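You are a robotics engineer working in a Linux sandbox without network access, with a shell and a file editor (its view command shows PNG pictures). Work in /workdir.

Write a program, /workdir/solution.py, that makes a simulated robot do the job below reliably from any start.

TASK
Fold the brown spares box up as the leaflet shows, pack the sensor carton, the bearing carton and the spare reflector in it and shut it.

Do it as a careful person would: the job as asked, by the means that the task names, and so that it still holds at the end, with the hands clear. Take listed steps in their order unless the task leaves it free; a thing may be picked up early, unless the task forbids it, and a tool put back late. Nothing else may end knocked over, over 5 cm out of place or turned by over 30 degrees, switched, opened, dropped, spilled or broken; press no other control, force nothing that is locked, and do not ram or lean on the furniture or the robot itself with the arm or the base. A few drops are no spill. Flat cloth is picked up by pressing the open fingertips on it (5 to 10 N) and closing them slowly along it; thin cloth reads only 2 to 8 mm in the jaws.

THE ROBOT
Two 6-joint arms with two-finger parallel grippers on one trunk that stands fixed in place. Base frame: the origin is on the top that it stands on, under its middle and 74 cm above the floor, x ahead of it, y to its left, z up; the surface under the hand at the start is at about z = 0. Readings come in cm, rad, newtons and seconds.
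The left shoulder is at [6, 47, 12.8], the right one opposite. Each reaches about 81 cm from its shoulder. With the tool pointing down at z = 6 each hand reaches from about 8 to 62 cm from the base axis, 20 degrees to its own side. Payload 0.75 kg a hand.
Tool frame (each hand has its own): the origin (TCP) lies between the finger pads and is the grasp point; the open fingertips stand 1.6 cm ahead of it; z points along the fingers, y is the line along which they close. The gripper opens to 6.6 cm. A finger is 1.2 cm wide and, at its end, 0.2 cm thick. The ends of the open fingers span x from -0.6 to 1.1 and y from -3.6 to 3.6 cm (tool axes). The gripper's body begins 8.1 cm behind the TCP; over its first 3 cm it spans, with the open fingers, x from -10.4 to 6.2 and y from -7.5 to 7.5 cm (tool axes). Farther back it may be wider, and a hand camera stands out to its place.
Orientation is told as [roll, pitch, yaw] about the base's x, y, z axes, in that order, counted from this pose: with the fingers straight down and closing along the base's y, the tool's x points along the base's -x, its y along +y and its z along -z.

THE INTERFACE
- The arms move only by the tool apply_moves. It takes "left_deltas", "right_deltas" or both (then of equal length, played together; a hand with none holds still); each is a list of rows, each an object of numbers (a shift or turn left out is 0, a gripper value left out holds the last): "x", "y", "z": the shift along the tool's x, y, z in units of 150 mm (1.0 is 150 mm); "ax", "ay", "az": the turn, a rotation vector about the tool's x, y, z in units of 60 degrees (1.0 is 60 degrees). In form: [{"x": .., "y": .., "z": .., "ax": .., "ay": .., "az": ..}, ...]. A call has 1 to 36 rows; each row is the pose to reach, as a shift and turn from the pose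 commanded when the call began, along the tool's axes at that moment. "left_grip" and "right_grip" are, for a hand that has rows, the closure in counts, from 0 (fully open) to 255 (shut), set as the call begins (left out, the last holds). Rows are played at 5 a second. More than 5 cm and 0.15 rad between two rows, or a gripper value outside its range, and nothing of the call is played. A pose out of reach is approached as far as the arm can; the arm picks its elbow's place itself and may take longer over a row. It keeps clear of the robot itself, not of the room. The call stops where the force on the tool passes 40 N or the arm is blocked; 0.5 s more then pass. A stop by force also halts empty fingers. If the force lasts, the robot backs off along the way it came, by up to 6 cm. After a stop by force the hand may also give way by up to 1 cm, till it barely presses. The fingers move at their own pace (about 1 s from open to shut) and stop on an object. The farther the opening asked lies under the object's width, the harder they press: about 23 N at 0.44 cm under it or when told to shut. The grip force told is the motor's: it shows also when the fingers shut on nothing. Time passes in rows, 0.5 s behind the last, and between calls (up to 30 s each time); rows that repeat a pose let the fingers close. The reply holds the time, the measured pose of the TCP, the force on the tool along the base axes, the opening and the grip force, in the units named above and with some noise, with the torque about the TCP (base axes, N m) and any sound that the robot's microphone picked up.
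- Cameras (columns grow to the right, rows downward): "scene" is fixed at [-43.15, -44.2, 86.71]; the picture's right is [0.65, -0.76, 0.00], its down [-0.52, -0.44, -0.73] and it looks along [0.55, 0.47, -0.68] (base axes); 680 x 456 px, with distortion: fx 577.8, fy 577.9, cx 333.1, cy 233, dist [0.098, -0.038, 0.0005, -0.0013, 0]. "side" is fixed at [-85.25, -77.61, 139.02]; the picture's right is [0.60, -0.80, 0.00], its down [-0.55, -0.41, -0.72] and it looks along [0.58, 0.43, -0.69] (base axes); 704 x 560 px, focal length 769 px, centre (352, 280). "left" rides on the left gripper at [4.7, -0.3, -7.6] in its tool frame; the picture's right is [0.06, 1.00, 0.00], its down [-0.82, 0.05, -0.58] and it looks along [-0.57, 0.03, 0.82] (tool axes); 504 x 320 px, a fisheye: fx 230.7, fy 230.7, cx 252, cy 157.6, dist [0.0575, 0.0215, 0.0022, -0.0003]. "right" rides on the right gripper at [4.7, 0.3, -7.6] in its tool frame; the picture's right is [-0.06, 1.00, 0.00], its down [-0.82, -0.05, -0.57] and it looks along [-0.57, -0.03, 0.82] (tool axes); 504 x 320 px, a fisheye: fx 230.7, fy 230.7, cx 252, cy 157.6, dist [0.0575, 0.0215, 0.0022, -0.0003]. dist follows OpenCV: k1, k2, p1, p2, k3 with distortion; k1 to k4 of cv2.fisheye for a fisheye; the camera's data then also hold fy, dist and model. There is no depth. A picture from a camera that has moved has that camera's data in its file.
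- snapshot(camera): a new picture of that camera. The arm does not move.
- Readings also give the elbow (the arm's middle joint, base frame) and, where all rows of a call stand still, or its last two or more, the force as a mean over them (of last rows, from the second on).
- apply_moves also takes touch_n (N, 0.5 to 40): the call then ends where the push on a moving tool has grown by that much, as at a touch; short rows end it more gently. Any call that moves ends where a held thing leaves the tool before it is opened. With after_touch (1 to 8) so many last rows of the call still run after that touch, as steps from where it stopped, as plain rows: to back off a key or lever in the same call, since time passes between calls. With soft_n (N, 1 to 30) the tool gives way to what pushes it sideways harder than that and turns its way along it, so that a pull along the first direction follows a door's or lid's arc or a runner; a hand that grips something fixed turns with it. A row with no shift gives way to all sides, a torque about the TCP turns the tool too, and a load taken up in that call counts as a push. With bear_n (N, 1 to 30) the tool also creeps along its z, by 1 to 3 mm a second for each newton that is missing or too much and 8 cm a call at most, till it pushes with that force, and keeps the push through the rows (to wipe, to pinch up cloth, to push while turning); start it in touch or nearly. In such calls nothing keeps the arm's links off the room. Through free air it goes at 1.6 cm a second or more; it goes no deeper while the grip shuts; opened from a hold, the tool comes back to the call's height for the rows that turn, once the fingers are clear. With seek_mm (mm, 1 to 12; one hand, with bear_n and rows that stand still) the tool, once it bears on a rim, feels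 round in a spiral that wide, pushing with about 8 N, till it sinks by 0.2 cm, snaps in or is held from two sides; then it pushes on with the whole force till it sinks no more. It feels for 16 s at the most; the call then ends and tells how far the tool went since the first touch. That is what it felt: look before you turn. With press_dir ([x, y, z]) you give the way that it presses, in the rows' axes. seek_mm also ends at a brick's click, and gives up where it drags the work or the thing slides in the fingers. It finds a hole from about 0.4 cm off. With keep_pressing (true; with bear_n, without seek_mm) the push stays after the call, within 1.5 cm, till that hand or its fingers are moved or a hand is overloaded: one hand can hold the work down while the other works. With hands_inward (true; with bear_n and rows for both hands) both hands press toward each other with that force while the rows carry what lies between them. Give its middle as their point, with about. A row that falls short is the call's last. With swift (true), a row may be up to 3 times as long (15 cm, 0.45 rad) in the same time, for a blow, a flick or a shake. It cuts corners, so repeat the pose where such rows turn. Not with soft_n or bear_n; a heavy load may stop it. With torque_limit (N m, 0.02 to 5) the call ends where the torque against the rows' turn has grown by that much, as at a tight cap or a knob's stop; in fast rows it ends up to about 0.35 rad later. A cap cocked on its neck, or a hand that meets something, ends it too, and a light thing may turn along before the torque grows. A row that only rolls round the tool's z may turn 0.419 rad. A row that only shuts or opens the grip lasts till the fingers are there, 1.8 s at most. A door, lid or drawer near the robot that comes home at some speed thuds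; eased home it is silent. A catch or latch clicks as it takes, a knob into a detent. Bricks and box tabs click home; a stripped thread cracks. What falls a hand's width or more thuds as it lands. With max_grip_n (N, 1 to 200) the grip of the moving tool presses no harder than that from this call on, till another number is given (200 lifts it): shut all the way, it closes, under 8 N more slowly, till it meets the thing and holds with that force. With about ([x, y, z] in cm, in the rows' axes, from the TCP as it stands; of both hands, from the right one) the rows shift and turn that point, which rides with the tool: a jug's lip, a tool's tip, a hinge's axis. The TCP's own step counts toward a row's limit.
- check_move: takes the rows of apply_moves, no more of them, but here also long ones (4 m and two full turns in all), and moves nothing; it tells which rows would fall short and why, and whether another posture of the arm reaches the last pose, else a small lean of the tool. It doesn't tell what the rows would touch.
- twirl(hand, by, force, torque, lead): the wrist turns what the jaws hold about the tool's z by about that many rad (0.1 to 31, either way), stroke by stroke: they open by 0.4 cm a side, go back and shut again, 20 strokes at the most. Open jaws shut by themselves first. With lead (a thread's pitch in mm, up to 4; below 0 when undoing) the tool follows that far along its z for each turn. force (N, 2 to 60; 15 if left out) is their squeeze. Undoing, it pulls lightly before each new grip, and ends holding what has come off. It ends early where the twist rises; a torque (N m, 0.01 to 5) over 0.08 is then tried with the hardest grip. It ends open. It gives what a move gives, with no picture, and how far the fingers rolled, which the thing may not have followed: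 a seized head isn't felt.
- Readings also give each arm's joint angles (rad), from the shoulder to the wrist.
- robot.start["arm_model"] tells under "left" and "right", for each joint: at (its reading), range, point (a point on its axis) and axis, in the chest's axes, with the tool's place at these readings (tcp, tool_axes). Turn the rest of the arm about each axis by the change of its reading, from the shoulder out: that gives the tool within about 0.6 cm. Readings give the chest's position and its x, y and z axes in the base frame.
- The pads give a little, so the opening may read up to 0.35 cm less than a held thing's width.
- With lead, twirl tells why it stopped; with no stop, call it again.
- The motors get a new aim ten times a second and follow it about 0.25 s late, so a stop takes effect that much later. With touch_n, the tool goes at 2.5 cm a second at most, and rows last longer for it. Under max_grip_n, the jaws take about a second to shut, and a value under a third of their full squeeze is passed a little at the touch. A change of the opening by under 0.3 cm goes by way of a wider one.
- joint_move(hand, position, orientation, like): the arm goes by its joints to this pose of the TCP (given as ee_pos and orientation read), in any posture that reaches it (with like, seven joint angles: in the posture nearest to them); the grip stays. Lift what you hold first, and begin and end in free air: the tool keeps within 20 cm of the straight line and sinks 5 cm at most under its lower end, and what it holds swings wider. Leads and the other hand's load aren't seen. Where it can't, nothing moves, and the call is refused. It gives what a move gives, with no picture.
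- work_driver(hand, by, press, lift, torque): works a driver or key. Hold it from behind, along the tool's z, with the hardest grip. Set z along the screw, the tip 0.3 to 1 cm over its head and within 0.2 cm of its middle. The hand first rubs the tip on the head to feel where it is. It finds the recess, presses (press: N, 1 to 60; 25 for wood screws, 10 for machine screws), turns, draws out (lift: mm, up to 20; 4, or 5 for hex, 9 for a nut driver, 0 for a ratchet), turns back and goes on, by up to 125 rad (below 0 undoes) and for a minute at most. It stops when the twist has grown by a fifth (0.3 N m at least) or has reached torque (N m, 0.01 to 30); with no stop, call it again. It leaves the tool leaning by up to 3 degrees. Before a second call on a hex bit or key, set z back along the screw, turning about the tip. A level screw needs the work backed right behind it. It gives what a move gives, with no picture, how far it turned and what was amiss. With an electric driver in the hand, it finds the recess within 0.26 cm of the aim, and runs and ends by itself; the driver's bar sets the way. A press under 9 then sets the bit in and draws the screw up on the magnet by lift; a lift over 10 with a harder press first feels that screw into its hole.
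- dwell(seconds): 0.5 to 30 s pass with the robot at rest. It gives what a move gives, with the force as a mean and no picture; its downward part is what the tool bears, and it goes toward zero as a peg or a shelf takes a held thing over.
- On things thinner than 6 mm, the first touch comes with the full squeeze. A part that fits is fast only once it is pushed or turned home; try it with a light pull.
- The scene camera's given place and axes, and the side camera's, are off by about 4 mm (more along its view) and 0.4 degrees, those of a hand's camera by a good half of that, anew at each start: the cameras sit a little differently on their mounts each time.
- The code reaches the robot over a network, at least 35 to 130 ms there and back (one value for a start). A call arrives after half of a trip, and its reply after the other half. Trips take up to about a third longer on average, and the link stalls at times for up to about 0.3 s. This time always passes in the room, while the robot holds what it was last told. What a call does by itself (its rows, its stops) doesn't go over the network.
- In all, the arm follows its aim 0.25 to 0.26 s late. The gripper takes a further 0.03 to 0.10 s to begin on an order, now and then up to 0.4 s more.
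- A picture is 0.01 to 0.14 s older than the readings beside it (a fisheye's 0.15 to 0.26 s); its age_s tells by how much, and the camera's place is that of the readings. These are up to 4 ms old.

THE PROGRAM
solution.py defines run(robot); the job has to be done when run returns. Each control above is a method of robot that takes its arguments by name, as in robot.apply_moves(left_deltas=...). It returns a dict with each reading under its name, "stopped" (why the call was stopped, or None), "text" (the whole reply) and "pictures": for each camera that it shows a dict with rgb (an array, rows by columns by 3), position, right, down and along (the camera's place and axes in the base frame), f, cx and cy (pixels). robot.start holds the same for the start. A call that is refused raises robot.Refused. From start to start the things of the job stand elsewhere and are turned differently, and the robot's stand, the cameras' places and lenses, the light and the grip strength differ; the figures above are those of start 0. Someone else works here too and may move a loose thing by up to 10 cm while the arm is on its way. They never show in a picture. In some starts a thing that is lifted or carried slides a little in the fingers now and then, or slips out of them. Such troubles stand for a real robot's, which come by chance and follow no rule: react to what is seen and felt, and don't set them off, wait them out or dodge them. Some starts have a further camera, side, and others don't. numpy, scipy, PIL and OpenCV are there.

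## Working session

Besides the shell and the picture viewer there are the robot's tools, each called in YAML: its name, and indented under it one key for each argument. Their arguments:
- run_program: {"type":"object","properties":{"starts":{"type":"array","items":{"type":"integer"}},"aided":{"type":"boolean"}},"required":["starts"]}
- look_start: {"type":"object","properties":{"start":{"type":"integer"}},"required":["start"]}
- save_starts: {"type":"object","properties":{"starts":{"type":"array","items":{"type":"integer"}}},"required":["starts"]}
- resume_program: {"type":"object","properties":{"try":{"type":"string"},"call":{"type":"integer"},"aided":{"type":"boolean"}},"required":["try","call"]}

Start 0 reads:
time_s: 0.0
left_ee_pos: [33.76, 46.98, 24.28]
left_orientation: [0.0, 0.017, 0.0]
left_force: [0.3, 0.2, 0.1]
left_torque: [0.0, 0.0, 0.02]
left_opening: 6.61
left_grasp_force: 0.1
left_joint angles: [0.0, -0.257, 0.0, 1.798, 0.0, 1.618, 0.0]
left_elbow: [4.1, 46.99, 43.3]
right_ee_pos: [39.48, -46.89, 20.22]
right_orientation: [-0.002, 0.019, 0.0]
right_force: [0.9, 0.5, -0.4]
right_torque: [-0.01, -0.01, -0.02]
right_opening: 6.61
right_grasp_force: 0.1
right_joint angles: [0.003, -0.065, 0.0, 1.733, -0.002, 1.492, 0.003]
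right_elbow: [9.99, -46.99, 43.08]
chest position: [0.01, -0.01, 12.81]
chest axes: [[1.0, 0.0, 0.0], [0.0, 1.0, 0.0], [0.0, 0.0, 1.0]]
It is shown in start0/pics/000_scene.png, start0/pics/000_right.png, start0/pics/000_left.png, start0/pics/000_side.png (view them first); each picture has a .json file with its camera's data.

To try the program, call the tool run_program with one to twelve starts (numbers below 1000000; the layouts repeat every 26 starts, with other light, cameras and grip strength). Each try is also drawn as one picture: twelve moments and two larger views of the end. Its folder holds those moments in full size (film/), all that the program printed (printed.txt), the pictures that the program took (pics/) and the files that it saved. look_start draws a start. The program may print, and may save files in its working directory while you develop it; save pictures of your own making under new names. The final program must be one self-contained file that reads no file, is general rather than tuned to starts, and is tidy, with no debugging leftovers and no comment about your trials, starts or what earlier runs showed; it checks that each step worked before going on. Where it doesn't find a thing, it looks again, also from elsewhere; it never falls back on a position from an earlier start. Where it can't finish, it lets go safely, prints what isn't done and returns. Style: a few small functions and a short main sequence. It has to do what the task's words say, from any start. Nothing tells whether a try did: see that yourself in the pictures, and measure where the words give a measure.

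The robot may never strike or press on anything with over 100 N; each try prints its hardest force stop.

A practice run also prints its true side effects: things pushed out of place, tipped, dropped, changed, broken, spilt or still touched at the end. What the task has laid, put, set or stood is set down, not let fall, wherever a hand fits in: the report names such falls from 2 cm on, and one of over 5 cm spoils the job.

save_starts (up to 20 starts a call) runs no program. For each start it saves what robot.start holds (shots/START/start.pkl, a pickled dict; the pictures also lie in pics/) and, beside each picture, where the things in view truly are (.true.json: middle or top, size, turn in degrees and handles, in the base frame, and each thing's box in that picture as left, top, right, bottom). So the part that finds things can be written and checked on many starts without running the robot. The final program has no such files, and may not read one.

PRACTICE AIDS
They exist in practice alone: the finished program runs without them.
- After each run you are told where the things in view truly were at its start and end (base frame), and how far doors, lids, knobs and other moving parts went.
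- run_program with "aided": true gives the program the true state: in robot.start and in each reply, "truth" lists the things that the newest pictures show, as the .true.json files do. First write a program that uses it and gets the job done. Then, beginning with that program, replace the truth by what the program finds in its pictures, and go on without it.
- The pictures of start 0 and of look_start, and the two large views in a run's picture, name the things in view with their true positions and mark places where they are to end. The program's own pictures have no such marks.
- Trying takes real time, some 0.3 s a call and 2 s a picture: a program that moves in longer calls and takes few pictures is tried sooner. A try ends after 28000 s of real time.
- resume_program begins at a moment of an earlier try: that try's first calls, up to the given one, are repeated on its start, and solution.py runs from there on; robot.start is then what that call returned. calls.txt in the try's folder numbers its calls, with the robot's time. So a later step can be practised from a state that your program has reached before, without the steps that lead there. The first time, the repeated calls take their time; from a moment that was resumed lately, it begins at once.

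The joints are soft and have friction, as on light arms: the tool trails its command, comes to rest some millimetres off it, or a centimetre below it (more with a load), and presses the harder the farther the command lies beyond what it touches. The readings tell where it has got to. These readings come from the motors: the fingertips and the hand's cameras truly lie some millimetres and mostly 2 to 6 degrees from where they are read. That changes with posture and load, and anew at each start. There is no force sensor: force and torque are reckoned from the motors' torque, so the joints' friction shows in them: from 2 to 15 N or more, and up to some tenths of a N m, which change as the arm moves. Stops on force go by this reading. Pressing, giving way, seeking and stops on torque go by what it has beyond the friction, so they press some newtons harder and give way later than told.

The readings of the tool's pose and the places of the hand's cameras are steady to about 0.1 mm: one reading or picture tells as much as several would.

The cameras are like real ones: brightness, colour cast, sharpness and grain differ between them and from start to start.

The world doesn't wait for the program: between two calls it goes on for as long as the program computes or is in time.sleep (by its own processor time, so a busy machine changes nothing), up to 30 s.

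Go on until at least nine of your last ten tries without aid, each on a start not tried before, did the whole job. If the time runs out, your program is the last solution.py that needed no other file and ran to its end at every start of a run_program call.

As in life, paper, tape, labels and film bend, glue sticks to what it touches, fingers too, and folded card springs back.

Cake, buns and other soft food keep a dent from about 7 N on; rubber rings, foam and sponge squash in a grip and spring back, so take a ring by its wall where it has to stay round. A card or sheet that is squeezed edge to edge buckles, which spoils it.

```bash
cd /workdir; ls -laR . | head -60; for f in start0/pics/*.json; do echo $f; cat $f; echo; done; nproc; free -g
```

```text
.:
total 16
drwxr-xr-x  4 agent agent 4096 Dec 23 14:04 .
drwxr-xr-x 22 root  root  4096 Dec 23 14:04 ..
drwxr-xr-x  2 agent agent 4096 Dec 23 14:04 pics
drwxr-xr-x  3 agent agent 4096 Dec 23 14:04 start0

./pics:
total 8
drwxr-xr-x 2 agent agent 4096 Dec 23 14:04 .
drwxr-xr-x 4 agent agent 4096 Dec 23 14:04 ..

./start0:
total 12
drwxr-xr-x 3 agent agent 4096 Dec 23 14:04 .
drwxr-xr-x 4 agent agent 4096 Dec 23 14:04 ..
drwxr-xr-x 2 agent agent 4096 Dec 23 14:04 pics

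./start0/pics:
total 1516
drwxr-xr-x 2 agent agent   4096 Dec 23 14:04 .
drwxr-xr-x 3 agent agent   4096 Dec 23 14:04 ..
-rw-r--r-- 1 agent agent    269 Jan  1  1970 000_left.json
-rw-r--r-- 1 agent agent 251675 Jan  1  1970 000_left.png
-rw-r--r-- 1 agent agent    271 Jan  1  1970 000_right.json
-rw-r--r-- 1 agent agent 206588 Jan  1  1970 000_right.png
-rw-r--r-- 1 agent agent    271 Jan  1  1970 000_scene.json
-rw-r--r-- 1 agent agent 511610 Jan  1  1970 000_scene.png
-rw-r--r-- 1 agent agent    196 Jan  1  1970 000_side.json
-rw-r--r-- 1 agent agent 551333 Jan  1  1970 000_side.png
start0/pics/000_left.json
{"position": [29.15, 46.64, 32.01], "right": [-0.0597, 0.9982, 0.002], "down": [0.8272, 0.0483, 0.5598], "along": [0.5587, 0.035, -0.8286], "f": 230.7, "cx": 252.0, "cy": 157.6, "fy": 230.7, "dist": [0.0575, 0.0215, 0.0022, -0.0003], "model": "fisheye", "age_s": 0.247}
start0/pics/000_right.json
{"position": [34.95, -46.59, 27.83], "right": [0.0598, 0.9982, -0.0012], "down": [0.8285, -0.049, 0.5578], "along": [0.5568, -0.0344, -0.83], "f": 230.7, "cx": 252.0, "cy": 157.6, "fy": 230.7, "dist": [0.0575, 0.0215, 0.0022, -0.0003], "model": "fisheye", "age_s": 0.245}
start0/pics/000_scene.json
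{"position": [-43.15, -44.2, 86.71], "right": [0.649, -0.7608, 0.0], "down": [-0.5208, -0.4443, -0.729], "along": [0.5546, 0.4731, -0.6846], "f": 577.8, "cx": 333.1, "cy": 233.0, "fy": 577.9, "dist": [0.098, -0.038, 0.0005, -0.0013, 0], "model": "radial", "age_s": 0.018}
start0/pics/000_side.json
{"position": [-85.25, -77.61, 139.02], "right": [0.599, -0.8007, 0.0], "down": [-0.5541, -0.4145, -0.722], "along": [0.5781, 0.4325, -0.6919], "f": 769.3, "cx": 352.0, "cy": 280.0, "age_s": 0.027}
2
               total        used        free      shared  buff/cache   available
Mem:               3           0           3           0           0           3
Swap:              0           0           0
```

View /workdir/start0/pics/000_scene.png

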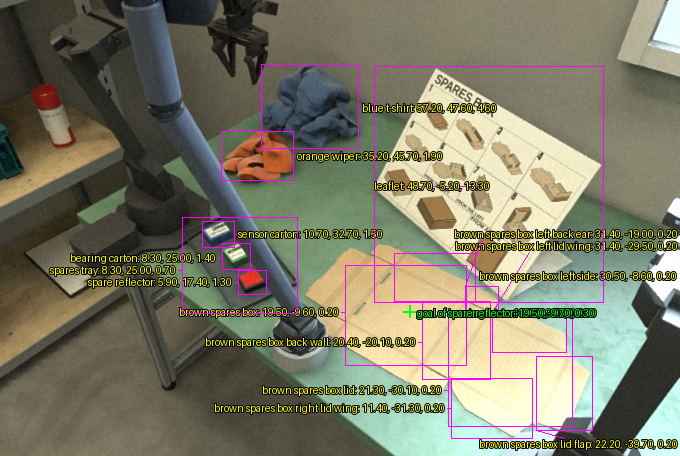

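View /workdir/start0/pics/000_right.png

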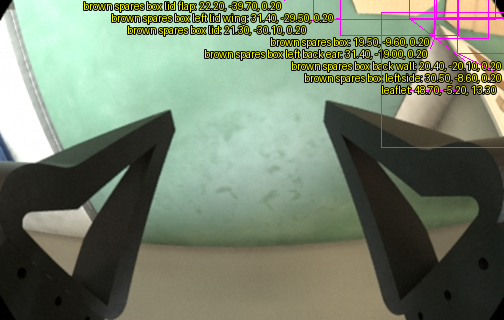

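View /workdir/start0/pics/000_left.png

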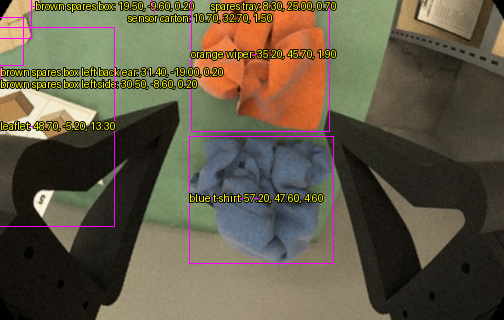

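View /workdir/start0/pics/000_side.png

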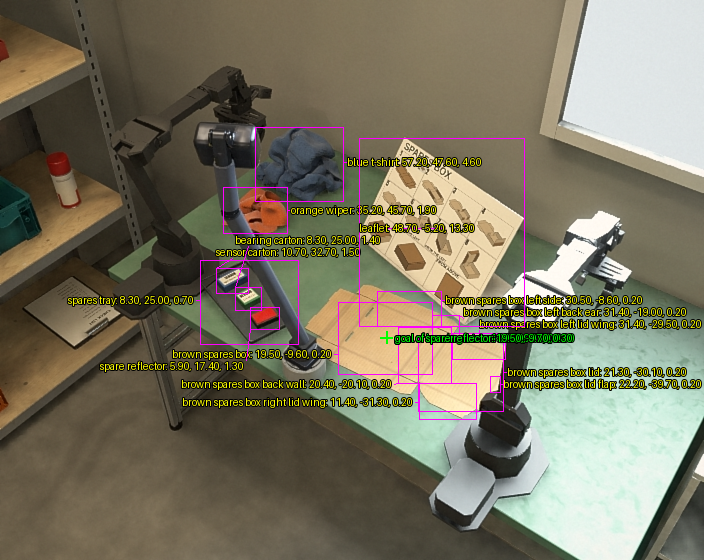

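save_starts:
  starts: [0,1,2,3,4,5,6,7,8,9,10,11,12,13,14,15,16,17,18,19]

```text
shots/0: start.pkl, pics/000_scene.true.json, pics/000_right.true.json, pics/000_left.true.json, pics/000_side.true.json
shots/1: start.pkl, pics/000_scene.true.json, pics/000_right.true.json, pics/000_left.true.json, pics/000_side.true.json
shots/2: start.pkl, pics/000_scene.true.json, pics/000_right.true.json, pics/000_left.true.json, pics/000_side.true.json
shots/3: start.pkl, pics/000_scene.true.json, pics/000_right.true.json, pics/000_left.true.json, pics/000_side.true.json
shots/4: start.pkl, pics/000_scene.true.json, pics/000_right.true.json, pics/000_left.true.json, pics/000_side.true.json
shots/5: start.pkl, pics/000_scene.true.json, pics/000_right.true.json, pics/000_left.true.json, pics/000_side.true.json
shots/6: start.pkl, pics/000_scene.true.json, pics/000_right.true.json, pics/000_left.true.json, pics/000_side.true.json
shots/7: start.pkl, pics/000_scene.true.json, pics/000_right.true.json, pics/000_left.true.json, pics/000_side.true.json
shots/8: start.pkl, pics/000_scene.true.json, pics/000_right.true.json, pics/000_left.true.json, pics/000_side.true.json
shots/9: start.pkl, pics/000_scene.true.json, pics/000_right.true.json, pics/000_left.true.json, pics/000_side.true.json
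shots/10: start.pkl, pics/000_scene.true.json, pics/000_right.true.json, pics/000_left.true.json, pics/000_side.true.json
shots/11: start.pkl, pics/000_scene.true.json, pics/000_right.true.json, pics/000_left.true.json, pics/000_side.true.json
shots/12: start.pkl, pics/000_scene.true.json, pics/000_right.true.json, pics/000_left.true.json, pics/000_side.true.json
shots/13: start.pkl, pics/000_scene.true.json, pics/000_right.true.json, pics/000_left.true.json, pics/000_side.true.json
shots/14: start.pkl, pics/000_scene.true.json, pics/000_right.true.json, pics/000_left.true.json, pics/000_side.true.json
shots/15: start.pkl, pics/000_scene.true.json, pics/000_right.true.json, pics/000_left.true.json, pics/000_side.true.json
shots/16: start.pkl, pics/000_scene.true.json, pics/000_right.true.json, pics/000_left.true.json, pics/000_side.true.json
shots/17: start.pkl, pics/000_scene.true.json, pics/000_right.true.json, pics/000_left.true.json, pics/000_side.true.json
shots/18: start.pkl, pics/000_scene.true.json, pics/000_right.true.json, pics/000_left.true.json, pics/000_side.true.json
shots/19: start.pkl, pics/000_scene.true.json, pics/000_right.true.json, pics/000_left.true.json, pics/000_side.true.json
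```

save_starts:
  starts: [20,21,22,23,24,25]

```text
shots/20: start.pkl, pics/000_scene.true.json, pics/000_right.true.json, pics/000_left.true.json, pics/000_side.true.json
shots/21: start.pkl, pics/000_scene.true.json, pics/000_right.true.json, pics/000_left.true.json, pics/000_side.true.json
shots/22: start.pkl, pics/000_scene.true.json, pics/000_right.true.json, pics/000_left.true.json, pics/000_side.true.json
shots/23: start.pkl, pics/000_scene.true.json, pics/000_right.true.json, pics/000_left.true.json, pics/000_side.true.json
shots/24: start.pkl, pics/000_scene.true.json, pics/000_right.true.json, pics/000_left.true.json, pics/000_side.true.json
shots/25: start.pkl, pics/000_scene.true.json, pics/000_right.true.json, pics/000_left.true.json, pics/000_side.true.json
```

```bash
cd /workdir; ls shots/0 shots/0/pics; cat shots/0/pics/000_scene.true.json; echo; python3 -c "
import pickle
d=pickle.load(open('shots/0/start.pkl','rb'))
for k,v in d.items():
    if k=='pictures':
        for c,p in v.items(): print(c,{a:(b if a!='rgb' else b.shape) for a,b in p.items()})
    else: print(k,v)
"; python3 -V; pip list 2>/dev/null
```

```text
shots/0:
pics
start.pkl

shots/0/pics:
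000_left.json
000_left.png
000_left.true.json
000_right.json
000_right.png
000_right.true.json
000_scene.json
000_scene.png
000_scene.true.json
000_side.json
000_side.png
000_side.true.json
{"time_s": 0.0, "things": [{"name": "brown spares box", "centre": [19.5, -9.6, 0.2], "size": [17.3, 16.3, 0.3], "yaw": -175.0, "tilt": 0, "foot_top_z": [0.0, 0.3], "box": [345, 265, 466, 365]}, {"name": "sensor carton", "centre": [10.7, 32.7, 1.5], "size": [7.0, 4.0, 2.2], "yaw": -14.0, "tilt": 0, "foot_top_z": [0.4, 2.6], "box": [202, 221, 234, 247]}, {"name": "brown spares box inside", "top": [19.5, -9.7, 0.3], "size": [14.6, 12.6], "yaw": -175.0}, {"name": "bearing carton", "centre": [8.3, 25.0, 1.4], "size": [4.6, 4.6, 2.0], "yaw": -14.0, "tilt": 0, "foot_top_z": [0.4, 2.4], "box": [222, 243, 250, 269]}, {"name": "spare reflector", "centre": [5.9, 17.4, 1.3], "size": [6.0, 4.0, 1.8], "yaw": -21.0, "tilt": 0, "foot_top_z": [0.4, 2.2], "box": [238, 270, 266, 294]}, {"name": "orange wiper", "centre": [35.2, 45.7, 1.9], "corners": [[25.3, 43.6, 2.6], [37.8, 37.1, 2.0], [45.1, 55.6, 0.1], [26.5, 51.3, 0.1]], "top_z": 8.3, "own_corners": [[25.3, 43.6, 2.6], [26.5, 51.3, 0.1], [45.1, 55.6, 0.1], [32.3, 41.2, 1.0]], "lies_open": 0.28, "box": [221, 131, 293, 180]}, {"name": "brown spares box lid flap", "centre": [22.2, -39.7, 0.2], "handles": [[22.3, -40.9, 0.2]], "moves": "turns", "axis": [-1.0, -0.09, 0.0], "pivot": [22.0, -37.7, 0.2], "now": 0.0, "shut_open": [90.0, 0.0], "box": [536, 356, 592, 430]}, {"name": "brown spares box left lid wing", "centre": [31.4, -29.5, 0.2], "handles": [[32.8, -30.5, 0.2]], "moves": "turns", "axis": [0.09, -1.0, 0.0], "pivot": [29.5, -29.4, 0.2], "now": 0.0, "shut_open": [90.0, 0.0], "box": [492, 312, 566, 352]}, {"name": "blue t-shirt", "centre": [57.2,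 47.6, 4.6], "corners": [[49.1, 38.1, 0.5], [61.7, 35.8, 1.0], [65.9, 56.2, 6.8], [47.6, 57.8, 1.5]], "top_z": 14.1, "own_corners": [[47.3, 51.9, 0.2], [50.5, 50.0, 0.1], [47.5, 43.6, 3.1], [47.5, 45.1, 0.4]], "lies_open": 0.13, "neck": [63.0, 45.4, 7.9], "box": [261, 64, 358, 148]}, {"name": "brown spares box lid", "centre": [21.3, -30.1, 0.2], "moves": "turns", "axis": [-1.0, -0.09, 0.0], "pivot": [20.7, -22.5, 0.2], "now": 0.0, "shut_open": [90.0, 0.0], "box": [448, 315, 572, 426]}, {"name": "brown spares box left back ear", "centre": [31.4, -19.0, 0.2], "handles": [[30.7, -21.2, 0.2]], "moves": "turns", "axis": [-1.0, -0.09, 0.0], "pivot": [31.3, -16.4, 0.2], "now": 0.0, "shut_open": [90.0, 0.0], "box": [465, 286, 498, 313]}, {"name": "brown spares box right lid wing", "centre": [11.4, -31.3, 0.2], "handles": [[10.1, -32.5, 0.2]], "moves": "turns", "axis": [-0.09, 1.0, 0.0], "pivot": [13.2, -30.8, 0.2], "now": 0.0, "shut_open": [90.0, 0.0], "box": [451, 378, 532, 438]}, {"name": "brown spares box back wall", "centre": [20.4, -20.1, 0.2], "moves": "turns", "axis": [-1.0, -0.09, 0.0], "pivot": [20.2, -17.7, 0.2], "now": -0.0, "shut_open": [90.0, 0.0], "box": [422, 301, 490, 379]}, {"name": "spares tray", "centre": [8.3, 25.0, 0.7], "size": [14.0, 26.0, 1.4], "yaw": -17.0, "tilt": 0, "foot_top_z": [0.0, 1.4], "box": [182, 217, 297, 313]}, {"name": "brown spares box left side", "centre": [30.5, -8.6, 0.2], "moves": "turns", "axis": [0.09, -1.0, 0.0], "pivot": [28.1, -8.8, 0.2], "now": 0.0, "shut_open": [90.0, 0.0], "box": [394, 253, 475, 301]}, {"name": "leaflet", "centre": [48.7, -5.2, 13.3], "size": [42.0, 19.3, 26.5], "yaw": -106.0, "tilt": 0, "foot_top_z": [0.0, 26.5], "box": [374, 66, 603, 302]}]}
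stopped None
text time_s: 0.0
left_ee_pos: [33.76, 46.98, 24.28]
left_orientation: [0.0, 0.017, 0.0]
left_force: [0.3, 0.2, 0.1]
left_torque: [0.0, 0.0, 0.02]
left_opening: 6.61
left_grasp_force: 0.1
left_joint angles: [0.0, -0.257, 0.0, 1.798, 0.0, 1.618, 0.0]
left_elbow: [4.1, 46.99, 43.3]
right_ee_pos: [39.48, -46.89, 20.22]
right_orientation: [-0.002, 0.019, 0.0]
right_force: [0.9, 0.5, -0.4]
right_torque: [-0.01, -0.01, -0.02]
right_opening: 6.61
right_grasp_force: 0.1
right_joint angles: [0.003, -0.065, 0.0, 1.733, -0.002, 1.492, 0.003]
right_elbow: [9.99, -46.99, 43.08]
chest position: [0.01, -0.01, 12.81]
chest axes: [[1.0, 0.0, 0.0], [0.0, 1.0, 0.0], [0.0, 0.0, 1.0]]
time_s 0.0
left_ee_pos [33.76, 46.98, 24.28]
left_orientation [0.0, 0.017, 0.0]
left_force [0.3, 0.2, 0.1]
left_torque [0.0, 0.0, 0.02]
left_opening 6.61
left_grasp_force 0.1
left_joint angles [0.0, -0.257, 0.0, 1.798, 0.0, 1.618, 0.0]
left_elbow [4.1, 46.99, 43.3]
right_ee_pos [39.48, -46.89, 20.22]
right_orientation [-0.002, 0.019, 0.0]
right_force [0.9, 0.5, -0.4]
right_torque [-0.01, -0.01, -0.02]
right_opening 6.61
right_grasp_force 0.1
right_joint angles [0.003, -0.065, 0.0, 1.733, -0.002, 1.492, 0.003]
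right_elbow [9.99, -46.99, 43.08]
chest position [0.01, -0.01, 12.81]
chest axes [[1.0, 0.0, 0.0], [0.0, 1.0, 0.0], [0.0, 0.0, 1.0]]
scene {'position': array([-43.15, -44.2 ,  86.71]), 'right': array([ 0.649 , -0.7608,  0.    ]), 'down': array([-0.5208, -0.4443, -0.729 ]), 'along': array([ 0.5546,  0.4731, -0.6846]), 'f': 577.8, 'cx': 333.1, 'cy': 233.0, 'fy': 577.9, 'dist': array([ 0.098 , -0.038 ,  0.0005, -0.0013,  0.    ]), 'model': 'radial', 'age_s': 0.018, 'rgb': (456, 680, 3)}
right {'position': array([ 34.95, -46.59,  27.83]), 'right': array([ 0.0598,  0.9982, -0.0012]), 'down': array([ 0.8285, -0.049 ,  0.5578]), 'along': array([ 0.5568, -0.0344, -0.83  ]), 'f': 230.7, 'cx': 252.0, 'cy': 157.6, 'fy': 230.7, 'dist': array([ 0.0575,  0.0215,  0.0022, -0.0003]), 'model': 'fisheye', 'age_s': 0.245, 'rgb': (320, 504, 3)}
left {'position': array([29.15, 46.64, 32.01]), 'right': array([-0.0597,  0.9982,  0.002 ]), 'down': array([0.8272, 0.0483, 0.5598]), 'along': array([ 0.5587,  0.035 , -0.8286]), 'f': 230.7, 'cx': 252.0, 'cy': 157.6, 'fy': 230.7, 'dist': array([ 0.0575,  0.0215,  0.0022, -0.0003]), 'model': 'fisheye', 'age_s': 0.247, 'rgb': (320, 504, 3)}
side {'position': array([-85.25, -77.61, 139.02]), 'right': array([ 0.599 , -0.8007,  0.    ]), 'down': array([-0.5541, -0.4145, -0.722 ]), 'along': array([ 0.5781,  0.4325, -0.6919]), 'f': 769.3, 'cx': 352.0, 'cy': 280.0, 'age_s': 0.027, 'rgb': (560, 704, 3)}
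arm_model {'left': {'at': [0.00035, -0.25726, 0.0, 1.79821, 0.00087, 1.61862, -0.0007], 'range': [[-3.05433, 3.05433], [-1.81514, 1.22173], [0.0, 0.0], [0.03491, 3.10669], [-3.05433, 3.05433], [-1.8326, 2.19911], [-3.05433, 3.05433]], 'point': [[6.0, 47.0, -4.8], [6.0, 47.0, 0.0], [6.0, 47.0, 0.0], [4.12, 47.0, 30.53], [24.12, 46.99, 31.13], [34.11, 46.99, 31.43], [33.92, 46.98, 20.96]], 'axis': [[0.0, 0.0, -1.0], [0.0003, 1.0, 0.0], [0.0, 0.0, 0.0], [0.0003, 1.0, 0.0], [-0.9996, 0.0003, -0.03], [0.0003, 1.0, -0.0008], [0.0179, 0.0008, 0.9998]], 'slides': [False, False, False, False, False, False, False], 'tcp': [33.76, 46.98, 11.46], 'tool_axes': [[-0.9999, 0.0002, 0.0171], [0.0002, 1.0, -0.0008], [-0.0171, -0.0008, -0.9999]]}, 'right': {'at': [0.00401, -0.0644, 0.0, 1.73346, -0.00175, 1.49278, 0.00349], 'range': [[-3.05433, 3.05433], [-1.81514, 1.22173], [0.0, 0.0], [0.03491, 3.10669], [-3.05433, 3.05433], [-1.8326, 2.19911], [-3.05433, 3.05433]], 'point': [[6.0, -47.0, -4.8], [6.0, -47.0, 0.0], [6.0, -47.0, 0.0], [10.01, -46.98, 30.32], [29.91, -46.9, 28.36], [39.87, -46.86, 27.38], [39.65, -46.88, 16.91]], 'axis': [[0.0, 0.0, 1.0], [-0.004, 1.0, 0.0], [0.0, 0.0, 0.0], [-0.004, 1.0, 0.0], [0.9952, 0.004, -0.098], [-0.0042, 1.0, -0.0017], [-0.0202, -0.0018, -0.9998]], 'slides': [False, False, False, False, False, False, False], 'tcp': [39.47, -46.9, 7.41], 'tool_axes': [[-0.9998, 0.0001, 0.0194], [0.0001, 1.0, -0.0018], [-0.0194, -0.0018, -0.9998]]}}
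Python 3.13.15
```

```bash
cd /workdir; python3 -c "
import numpy,scipy,cv2,PIL;print(numpy.__version__,scipy.__version__,cv2.__version__,PIL.__version__)
try:
  import matplotlib; print('mpl')
except Exception as e: print(e)
try:
  import mujoco; print('mj')
except Exception as e: print(e)
"
cat > tab.py <<'E'
import json,glob,pickle
for s in range(26):
    T={}
    for f in glob.glob(f'shots/{s}/pics/*.true.json'):
        for t in json.load(open(f))['things']: T[t['name']]=t
    d=pickle.load(open(f'shots/{s}/start.pkl','rb'))
    print(s, d['left_ee_pos'],d['right_ee_pos'],d['chest position'],d['arm_model']['left']['point'][0],d['pictures']['scene']['position'])
    for n,t in T.items():
        if 'moves' in t: continue
        print('   ',n,t.get('centre',t.get('top')),t.get('size'),t.get('yaw'))
    print('    parts',[n[17:] for n,t in T.items() if 'moves' in t])
E
python3 tab.py | head -150
python3 -c "
from PIL import Image
im=Image.open('shots/0/pics/000_scene.png').crop((290,50,640,456)); im.resize((1400,1624),Image.LANCZOS).save('pics/z0.png')"
```

```text
2.3.5 1.16.1 4.12.0 12.3.0
No module named 'matplotlib'
mj
0 [33.76, 46.98, 24.28] [39.48, -46.89, 20.22] [0.01, -0.01, 12.81] [6.0, 47.0, -4.8] [-43.15 -44.2   86.71]
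    brown spares box [19.5, -9.6, 0.2] [17.3, 16.3, 0.3] -175.0
    sensor carton [10.7, 32.7, 1.5] [7.0, 4.0, 2.2] -14.0
    brown spares box inside [19.5, -9.7, 0.3] [14.6, 12.6] -175.0
    bearing carton [8.3, 25.0, 1.4] [4.6, 4.6, 2.0] -14.0
    spare reflector [5.9, 17.4, 1.3] [6.0, 4.0, 1.8] -21.0
    orange wiper [35.2, 45.7, 1.9] None None
    blue t-shirt [57.2, 47.6, 4.6] None None
    spares tray [8.3, 25.0, 0.7] [14.0, 26.0, 1.4] -17.0
    leaflet [48.7, -5.2, 13.3] [42.0, 19.3, 26.5] -106.0
    parts ['lid flap', 'left lid wing', 'lid', 'left back ear', 'right lid wing', 'back wall', 'left side']
1 [32.25, 47.72, 22.73] [39.48, -46.93, 20.23] [0.02, 0.01, 12.79] [6.0, 47.0, -4.8] [-39.62  64.8   73.7 ]
    brown spares box [10.5, -16.2, 0.2] [17.3, 16.3, 0.3] 169.0
    sensor carton [5.9, 30.7, 1.5] [7.0, 4.0, 2.2] 2.0
    brown spares box inside [10.4, -16.3, 0.3] [14.6, 12.6] 169.0
    bearing carton [5.8, 22.7, 1.4] [4.6, 4.6, 2.0] 2.0
    spare reflector [5.7, 14.7, 1.3] [6.0, 4.0, 1.8] -5.0
    orange wiper [30.2, 40.7, 1.9] None None
    blue t-shirt [52.2, 42.6, 4.6] None None
    leaflet [43.3, -7.2, 13.3] [42.0, 19.3, 26.5] -98.0
    spares tray [5.8, 22.7, 0.7] [14.0, 26.0, 1.4] -1.0
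    parts ['left lid wing', 'left back ear', 'left side', 'lid', 'back wall']
2 [32.88, 25.93, 23.75] [33.98, -8.79, 20.36] [-0.0, 0.02, 12.82] [6.0, 47.0, -4.8] [-19.92  52.74  75.44]
    brown spares box [19.4, -12.6, 0.2] [17.3, 16.3, 0.3] -166.0
    sensor carton [8.8, 20.6, 1.5] [7.0, 4.0, 2.2] 100.0
    brown spares box inside [19.5, -12.8, 0.3] [14.6, 12.6] -166.0
    bearing carton [16.7, 21.6, 1.4] [4.6, 4.6, 2.0] 100.0
    spare reflector [24.7, 22.6, 1.3] [6.0, 4.0, 1.8] 93.0
    leaflet [47.3, -12.2, 13.3] [42.0, 19.3, 26.5] -83.0
    spares tray [16.7, 21.6, 0.7] [14.0, 26.0, 1.4] 97.0
    orange wiper [35.2, 45.7, 1.9] None None
    parts ['left side', 'left back ear', 'left front ear', 'back wall', 'front wall', 'wall top', 'left lid wing', 'inner wall']
3 [39.45, 39.22, 26.66] [28.64, 1.46, 20.21] [0.01, -0.01, 12.81] [6.0, 47.0, -4.8] [-32.91   3.18 143.41]
    brown spares box [12.8, -22.0, 0.2] [17.3, 16.3, 0.3] 171.0
    sensor carton [13.1, 16.1, 1.5] [7.0, 4.0, 2.2] 176.0
    brown spares box inside [12.8, -22.1, 0.3] [14.6, 12.6] 171.0
    bearing carton [14.1, 24.0, 1.4] [4.6, 4.6, 2.0] 176.0
    spare reflector [15.1, 31.9, 1.3] [6.0, 4.0, 1.8] 169.0
    orange wiper [35.2, 35.7, 1.9] None None
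    blue t-shirt [57.2, 37.6, 4.6] None None
    leaflet [48.3, -19.1, 13.3] [42.0, 19.3, 26.5] -86.0
    spares tray [14.1, 24.0, 0.7] [14.0, 26.0, 1.4] 173.0
    parts ['left front ear', 'inner wall', 'wall top', 'front wall', 'left side', 'right front ear', 'right side']
4 [32.67, 13.29, 23.14] [33.43, -10.73, 20.41] [-0.01, 0.02, 12.79] [6.0, 47.0, -4.8] [-28.48  39.17  71.13]
    brown spares box [13.9, -18.1, 0.2] [17.3, 16.3, 0.3] -169.0
    sensor carton [26.3, 10.7, 1.5] [7.0, 4.0, 2.2] 110.0
    brown spares box inside [14.0, -18.2, 0.3] [14.6, 12.6] -169.0
    bearing carton [34.0, 13.0, 1.4] [4.6, 4.6, 2.0] 110.0
    spare reflector [41.6, 15.4, 1.3] [6.0, 4.0, 1.8] 103.0
    leaflet [49.0, -21.3, 13.3] [42.0, 19.3, 26.5] -89.0
    spares tray [34.0, 13.0, 0.7] [14.0, 26.0, 1.4] 107.0
    orange wiper [35.2, 35.7, 1.9] None None
    parts ['left side', 'left front ear', 'left back ear', 'front wall', 'wall top', 'inner wall', 'back wall', 'left lid wing']
5 [38.62, 40.57, 29.03] [39.45, -47.04, 20.2] [-0.0, -0.02, 12.79] [6.0, 47.0, -4.8] [-47.54  67.8  111.87]
    brown spares box [20.8, -12.3, 0.2] [17.3, 16.3, 0.3] -170.0
    sensor carton [9.0, 15.6, 1.5] [7.0, 4.0, 2.2] 178.0
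    brown spares box inside [20.8, -12.4, 0.3] [14.6, 12.6] -170.0
    bearing carton [9.6, 23.6, 1.4] [4.6, 4.6, 2.0] 178.0
    spare reflector [10.3, 31.6, 1.3] [6.0, 4.0, 1.8] 171.0
    orange wiper [35.2, 40.7, 1.9] None None
    blue t-shirt [57.2, 42.6, 4.6] None None
    leaflet [47.1, -11.3, 13.3] [42.0, 19.3, 26.5] -79.0
    parts ['lid flap', 'left lid wing', 'lid', 'left back ear', 'right lid wing', 'back wall', 'right back ear', 'left side']
6 [28.74, 1.01, 20.29] [33.07, -31.72, 28.66] [0.01, -0.01, 12.8] [6.0, 47.0, -4.8] [-26.5   49.25  61.8 ]
    brown spares box [11.3, -23.0, 0.2] [17.3, 16.3, 0.3] -144.0
    sensor carton [18.3, 10.1, 1.5] [7.0, 4.0, 2.2] 109.0
    brown spares box inside [11.4, -23.2, 0.3] [14.6, 12.6] -144.0
    bearing carton [26.0, 12.3, 1.4] [4.6, 4.6, 2.0] 109.0
    spare reflector [33.7, 14.5, 1.3] [6.0, 4.0, 1.8] 102.0
    spares tray [26.0, 12.3, 0.7] [14.0, 26.0, 1.4] 106.0
    leaflet [50.0, -22.7, 13.3] [42.0, 19.3, 26.5] -80.0
    parts ['left front ear', 'left side', 'left lid wing', 'left back ear', 'lid', 'lid flap', 'back wall', 'front wall', 'wall top']
7 [34.13, 9.01, 23.97] [35.32, -22.28, 22.54] [0.0, -0.01, 12.8] [6.0, 47.0, -4.8] [-21.45  40.    78.32]
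    brown spares box [7.3, -16.9, 0.2] [17.3, 16.3, 0.3] 167.0
    sensor carton [25.7, 15.9, 1.5] [7.0, 4.0, 2.2] -80.0
    brown spares box inside [7.3, -17.1, 0.3] [14.6, 12.6] 167.0
    bearing carton [17.8, 14.9, 1.4] [4.6, 4.6, 2.0] -80.0
    spare reflector [9.9, 14.0, 1.3] [6.0, 4.0, 1.8] -87.0
    leaflet [47.4, -14.0, 13.3] [42.0, 19.3, 26.5] -100.0
    spares tray [17.8, 14.9, 0.7] [14.0, 26.0, 1.4] -83.0
    orange wiper [35.2, 35.7, 1.9] None None
    parts ['left side', 'left front ear', 'left back ear', 'inner wall', 'left lid wing', 'wall top', 'front wall', 'back wall']
8 [34.74, 23.19, 20.56] [33.89, -9.23, 20.41] [0.0, 0.01, 12.79] [6.0, 47.0, -4.8] [-20.34  38.97  80.96]
    brown spares box [11.3, -17.6, 0.2] [17.3, 16.3, 0.3] 148.0
    sensor carton [27.6, 16.2, 1.5] [7.0, 4.0, 2.2] -84.0
    brown spares box inside [11.2, -17.7, 0.3] [14.6, 12.6] 148.0
    bearing carton [19.6, 15.7, 1.4] [4.6, 4.6, 2.0] -84.0
    spare reflector [11.6, 15.2, 1.3] [6.0, 4.0, 1.8] -91.0
    leaflet [46.9, -22.7, 13.3] [42.0, 19.3, 26.5] -96.0
    orange wiper [35.2, 35.7, 1.9] None None
    spares tray [19.6, 15.7, 0.7] [14.0, 26.0, 1.4] -87.0
    blue t-shirt [57.1, 37.6, 4.6] None None
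    parts ['left front ear', 'inner wall', 'wall top', 'front wall', 'left side', 'right front ear', 'left back ear']
9 [34.91, 4.36, 20.31] [28.24, -21.4, 29.3] [0.0, -0.01, 12.8] [6.0, 47.0, -4.8] [-36.34  43.96 107.24]
    brown spares box [17.3, -22.3, 0.2] [17.3, 16.3, 0.3] -175.0
    sensor carton [34.7, 11.8, 1.5] [7.0, 4.0, 2.2] -91.0
    brown spares box inside [17.3, -22.5, 0.3] [14.6, 12.6] -175.0
    bearing carton [26.7, 12.4, 1.4] [4.6, 4.6, 2.0] -91.0
    spare reflector [18.7, 13.0, 1.3] [6.0, 4.0, 1.8] -98.0
    spares tray [26.7, 12.4, 0.7] [14.0, 26.0, 1.4] -94.0
    leaflet [48.7, -24.8, 13.3] [42.0, 19.3, 26.5] -94.0
    orange wiper [35.2, 35.7, 1.9] None None
    parts ['left front ear', 'left side', 'inner wall', 'wall top', 'left back ear', 'front wall', 'back wall', 'left lid wing']
10 [31.89, 15.33, 26.84] [33.63, -10.19, 20.41] [0.0, -0.01, 12.79] [6.0, 47.0, -4.8] [-37.11  36.9   78.15]
    brown spares box [13.4, -18.6, 0.2] [17.3, 16.3, 0.3] -155.0
    sensor carton [20.3, 13.1, 1.5] [7.0, 4.0, 2.2] 179.0
    brown spares box inside [13.4, -18.8, 0.3] [14.6, 12.6] -155.0
    bearing carton [20.9, 21.1, 1.4] [4.6, 4.6, 2.0] 179.0
    spare reflector [21.5, 29.0, 1.3] [6.0, 4.0, 1.8] 172.0
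    leaflet [48.2, -16.0, 13.3] [42.0, 19.3, 26.5] -74.0
    spares tray [20.9, 21.1, 0.7] [14.0, 26.0, 1.4] 176.0
    orange wiper [35.2, 40.7, 1.9] None None
    parts ['left side', 'left back ear', 'left front ear', 'left lid wing', 'back wall', 'front wall', 'wall top', 'inner wall']
11 [31.46, 16.18, 25.96] [33.28, -11.16, 20.45] [-0.01, -0.01, 12.81] [6.0, 47.0, -4.8] [-5.63 44.12 79.29]
    brown spares box [13.7, -15.3, 0.2] [17.3, 16.3, 0.3] 174.0
    sensor carton [15.1, 12.5, 1.5] [7.0, 4.0, 2.2] 113.0
    brown spares box inside [13.7, -15.4, 0.3] [14.6, 12.6] 174.0
    bearing carton [22.6, 15.2, 1.4] [4.6, 4.6, 2.0] 113.0
    spare reflector [30.1, 17.9, 1.3] [6.0, 4.0, 1.8] 106.0
    leaflet [48.0, -24.8, 13.3] [42.0, 19.3, 26.5] -106.0
    spares tray [22.6, 15.2, 0.7] [14.0, 26.0, 1.4] 110.0
    orange wiper [35.2, 35.7, 1.9] None None
    parts ['left front ear', 'left side', 'left back ear', 'front wall', 'wall top', 'inner wall', 'back wall', 'left lid wing']
12 [37.83, 41.81, 27.39] [28.72, -0.63, 20.25] [-0.02, 0.01, 12.81] [6.0, 47.0, -4.8] [-29.84  38.06  98.06]
    brown spares box [12.9, -14.2, 0.2] [17.3, 16.3, 0.3] -179.0
    sensor carton [21.7, 22.4, 1.5] [7.0, 4.0, 2.2] -78.0
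    brown spares box inside [12.9, -14.3, 0.3] [14.6, 12.6] -179.0
    bearing carton [13.8, 21.1, 1.4] [4.6, 4.6, 2.0] -78.0
    spare reflector [5.9, 19.8, 1.3] [6.0, 4.0, 1.8] -85.0
    leaflet [44.0, -13.6, 13.3] [42.0, 19.3, 26.5] -81.0
    orange wiper [30.2, 40.7, 1.9] None None
    blue t-shirt [52.2, 42.6, 4.6] None None
    spares tray [13.8, 21.1, 0.7] [14.0, 26.0, 1.4] -81.0
    parts ['left front ear', 'left side', 'wall top', 'inner wall', 'front wall', 'left back ear', 'back wall']
13 [33.05, 12.44, 20.49] [33.28, -11.26, 20.44] [0.0, -0.01, 12.79] [6.0, 47.0, -4.8] [-26.4   21.01  90.26]
    brown spares box [7.9, -15.1, 0.2] [17.3, 16.3, 0.3] -178.0
    sensor carton [16.8, 13.7, 1.5] [7.0, 4.0, 2.2] 109.0
    brown spares box inside [7.9, -15.3, 0.3] [14.6, 12.6] -178.0
    bearing carton [24.5, 16.0, 1.4] [4.6, 4.6, 2.0] 109.0
    spare reflector [32.1, 18.2, 1.3] [6.0, 4.0, 1.8] 102.0
    spares tray [24.5, 16.0, 0.7] [14.0, 26.0, 1.4] 106.0
    leaflet [48.2, -26.8, 13.3] [42.0, 19.3, 26.5] -74.0
    orange wiper [35.2, 35.7, 1.9] None None
    parts ['left side', 'left front ear', 'left back ear', 'front wall', 'inner wall', 'wall top', 'left lid wing', 'back wall']
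14 [33.67, 10.45, 20.41] [29.86, -18.87, 25.76] [0.0, 0.01, 12.81] [6.0, 47.0, -4.8] [-4.62 37.17 82.32]
    brown spares box [12.0, -19.4, 0.2] [17.3, 16.3, 0.3] 166.0
    sensor carton [33.7, 13.6, 1.5] [7.0, 4.0, 2.2] -87.0
    brown spares box inside [11.9, -19.6, 0.3] [14.6, 12.6] 166.0
    bearing carton [25.7, 13.6, 1.4] [4.6, 4.6, 2.0] -87.0
    spare reflector [17.7, 13.6, 1.3] [6.0, 4.0, 1.8] -94.0Exception ignored on flushing sys.stdout:
BrokenPipeError: [Errno 32] Broken pipe
```

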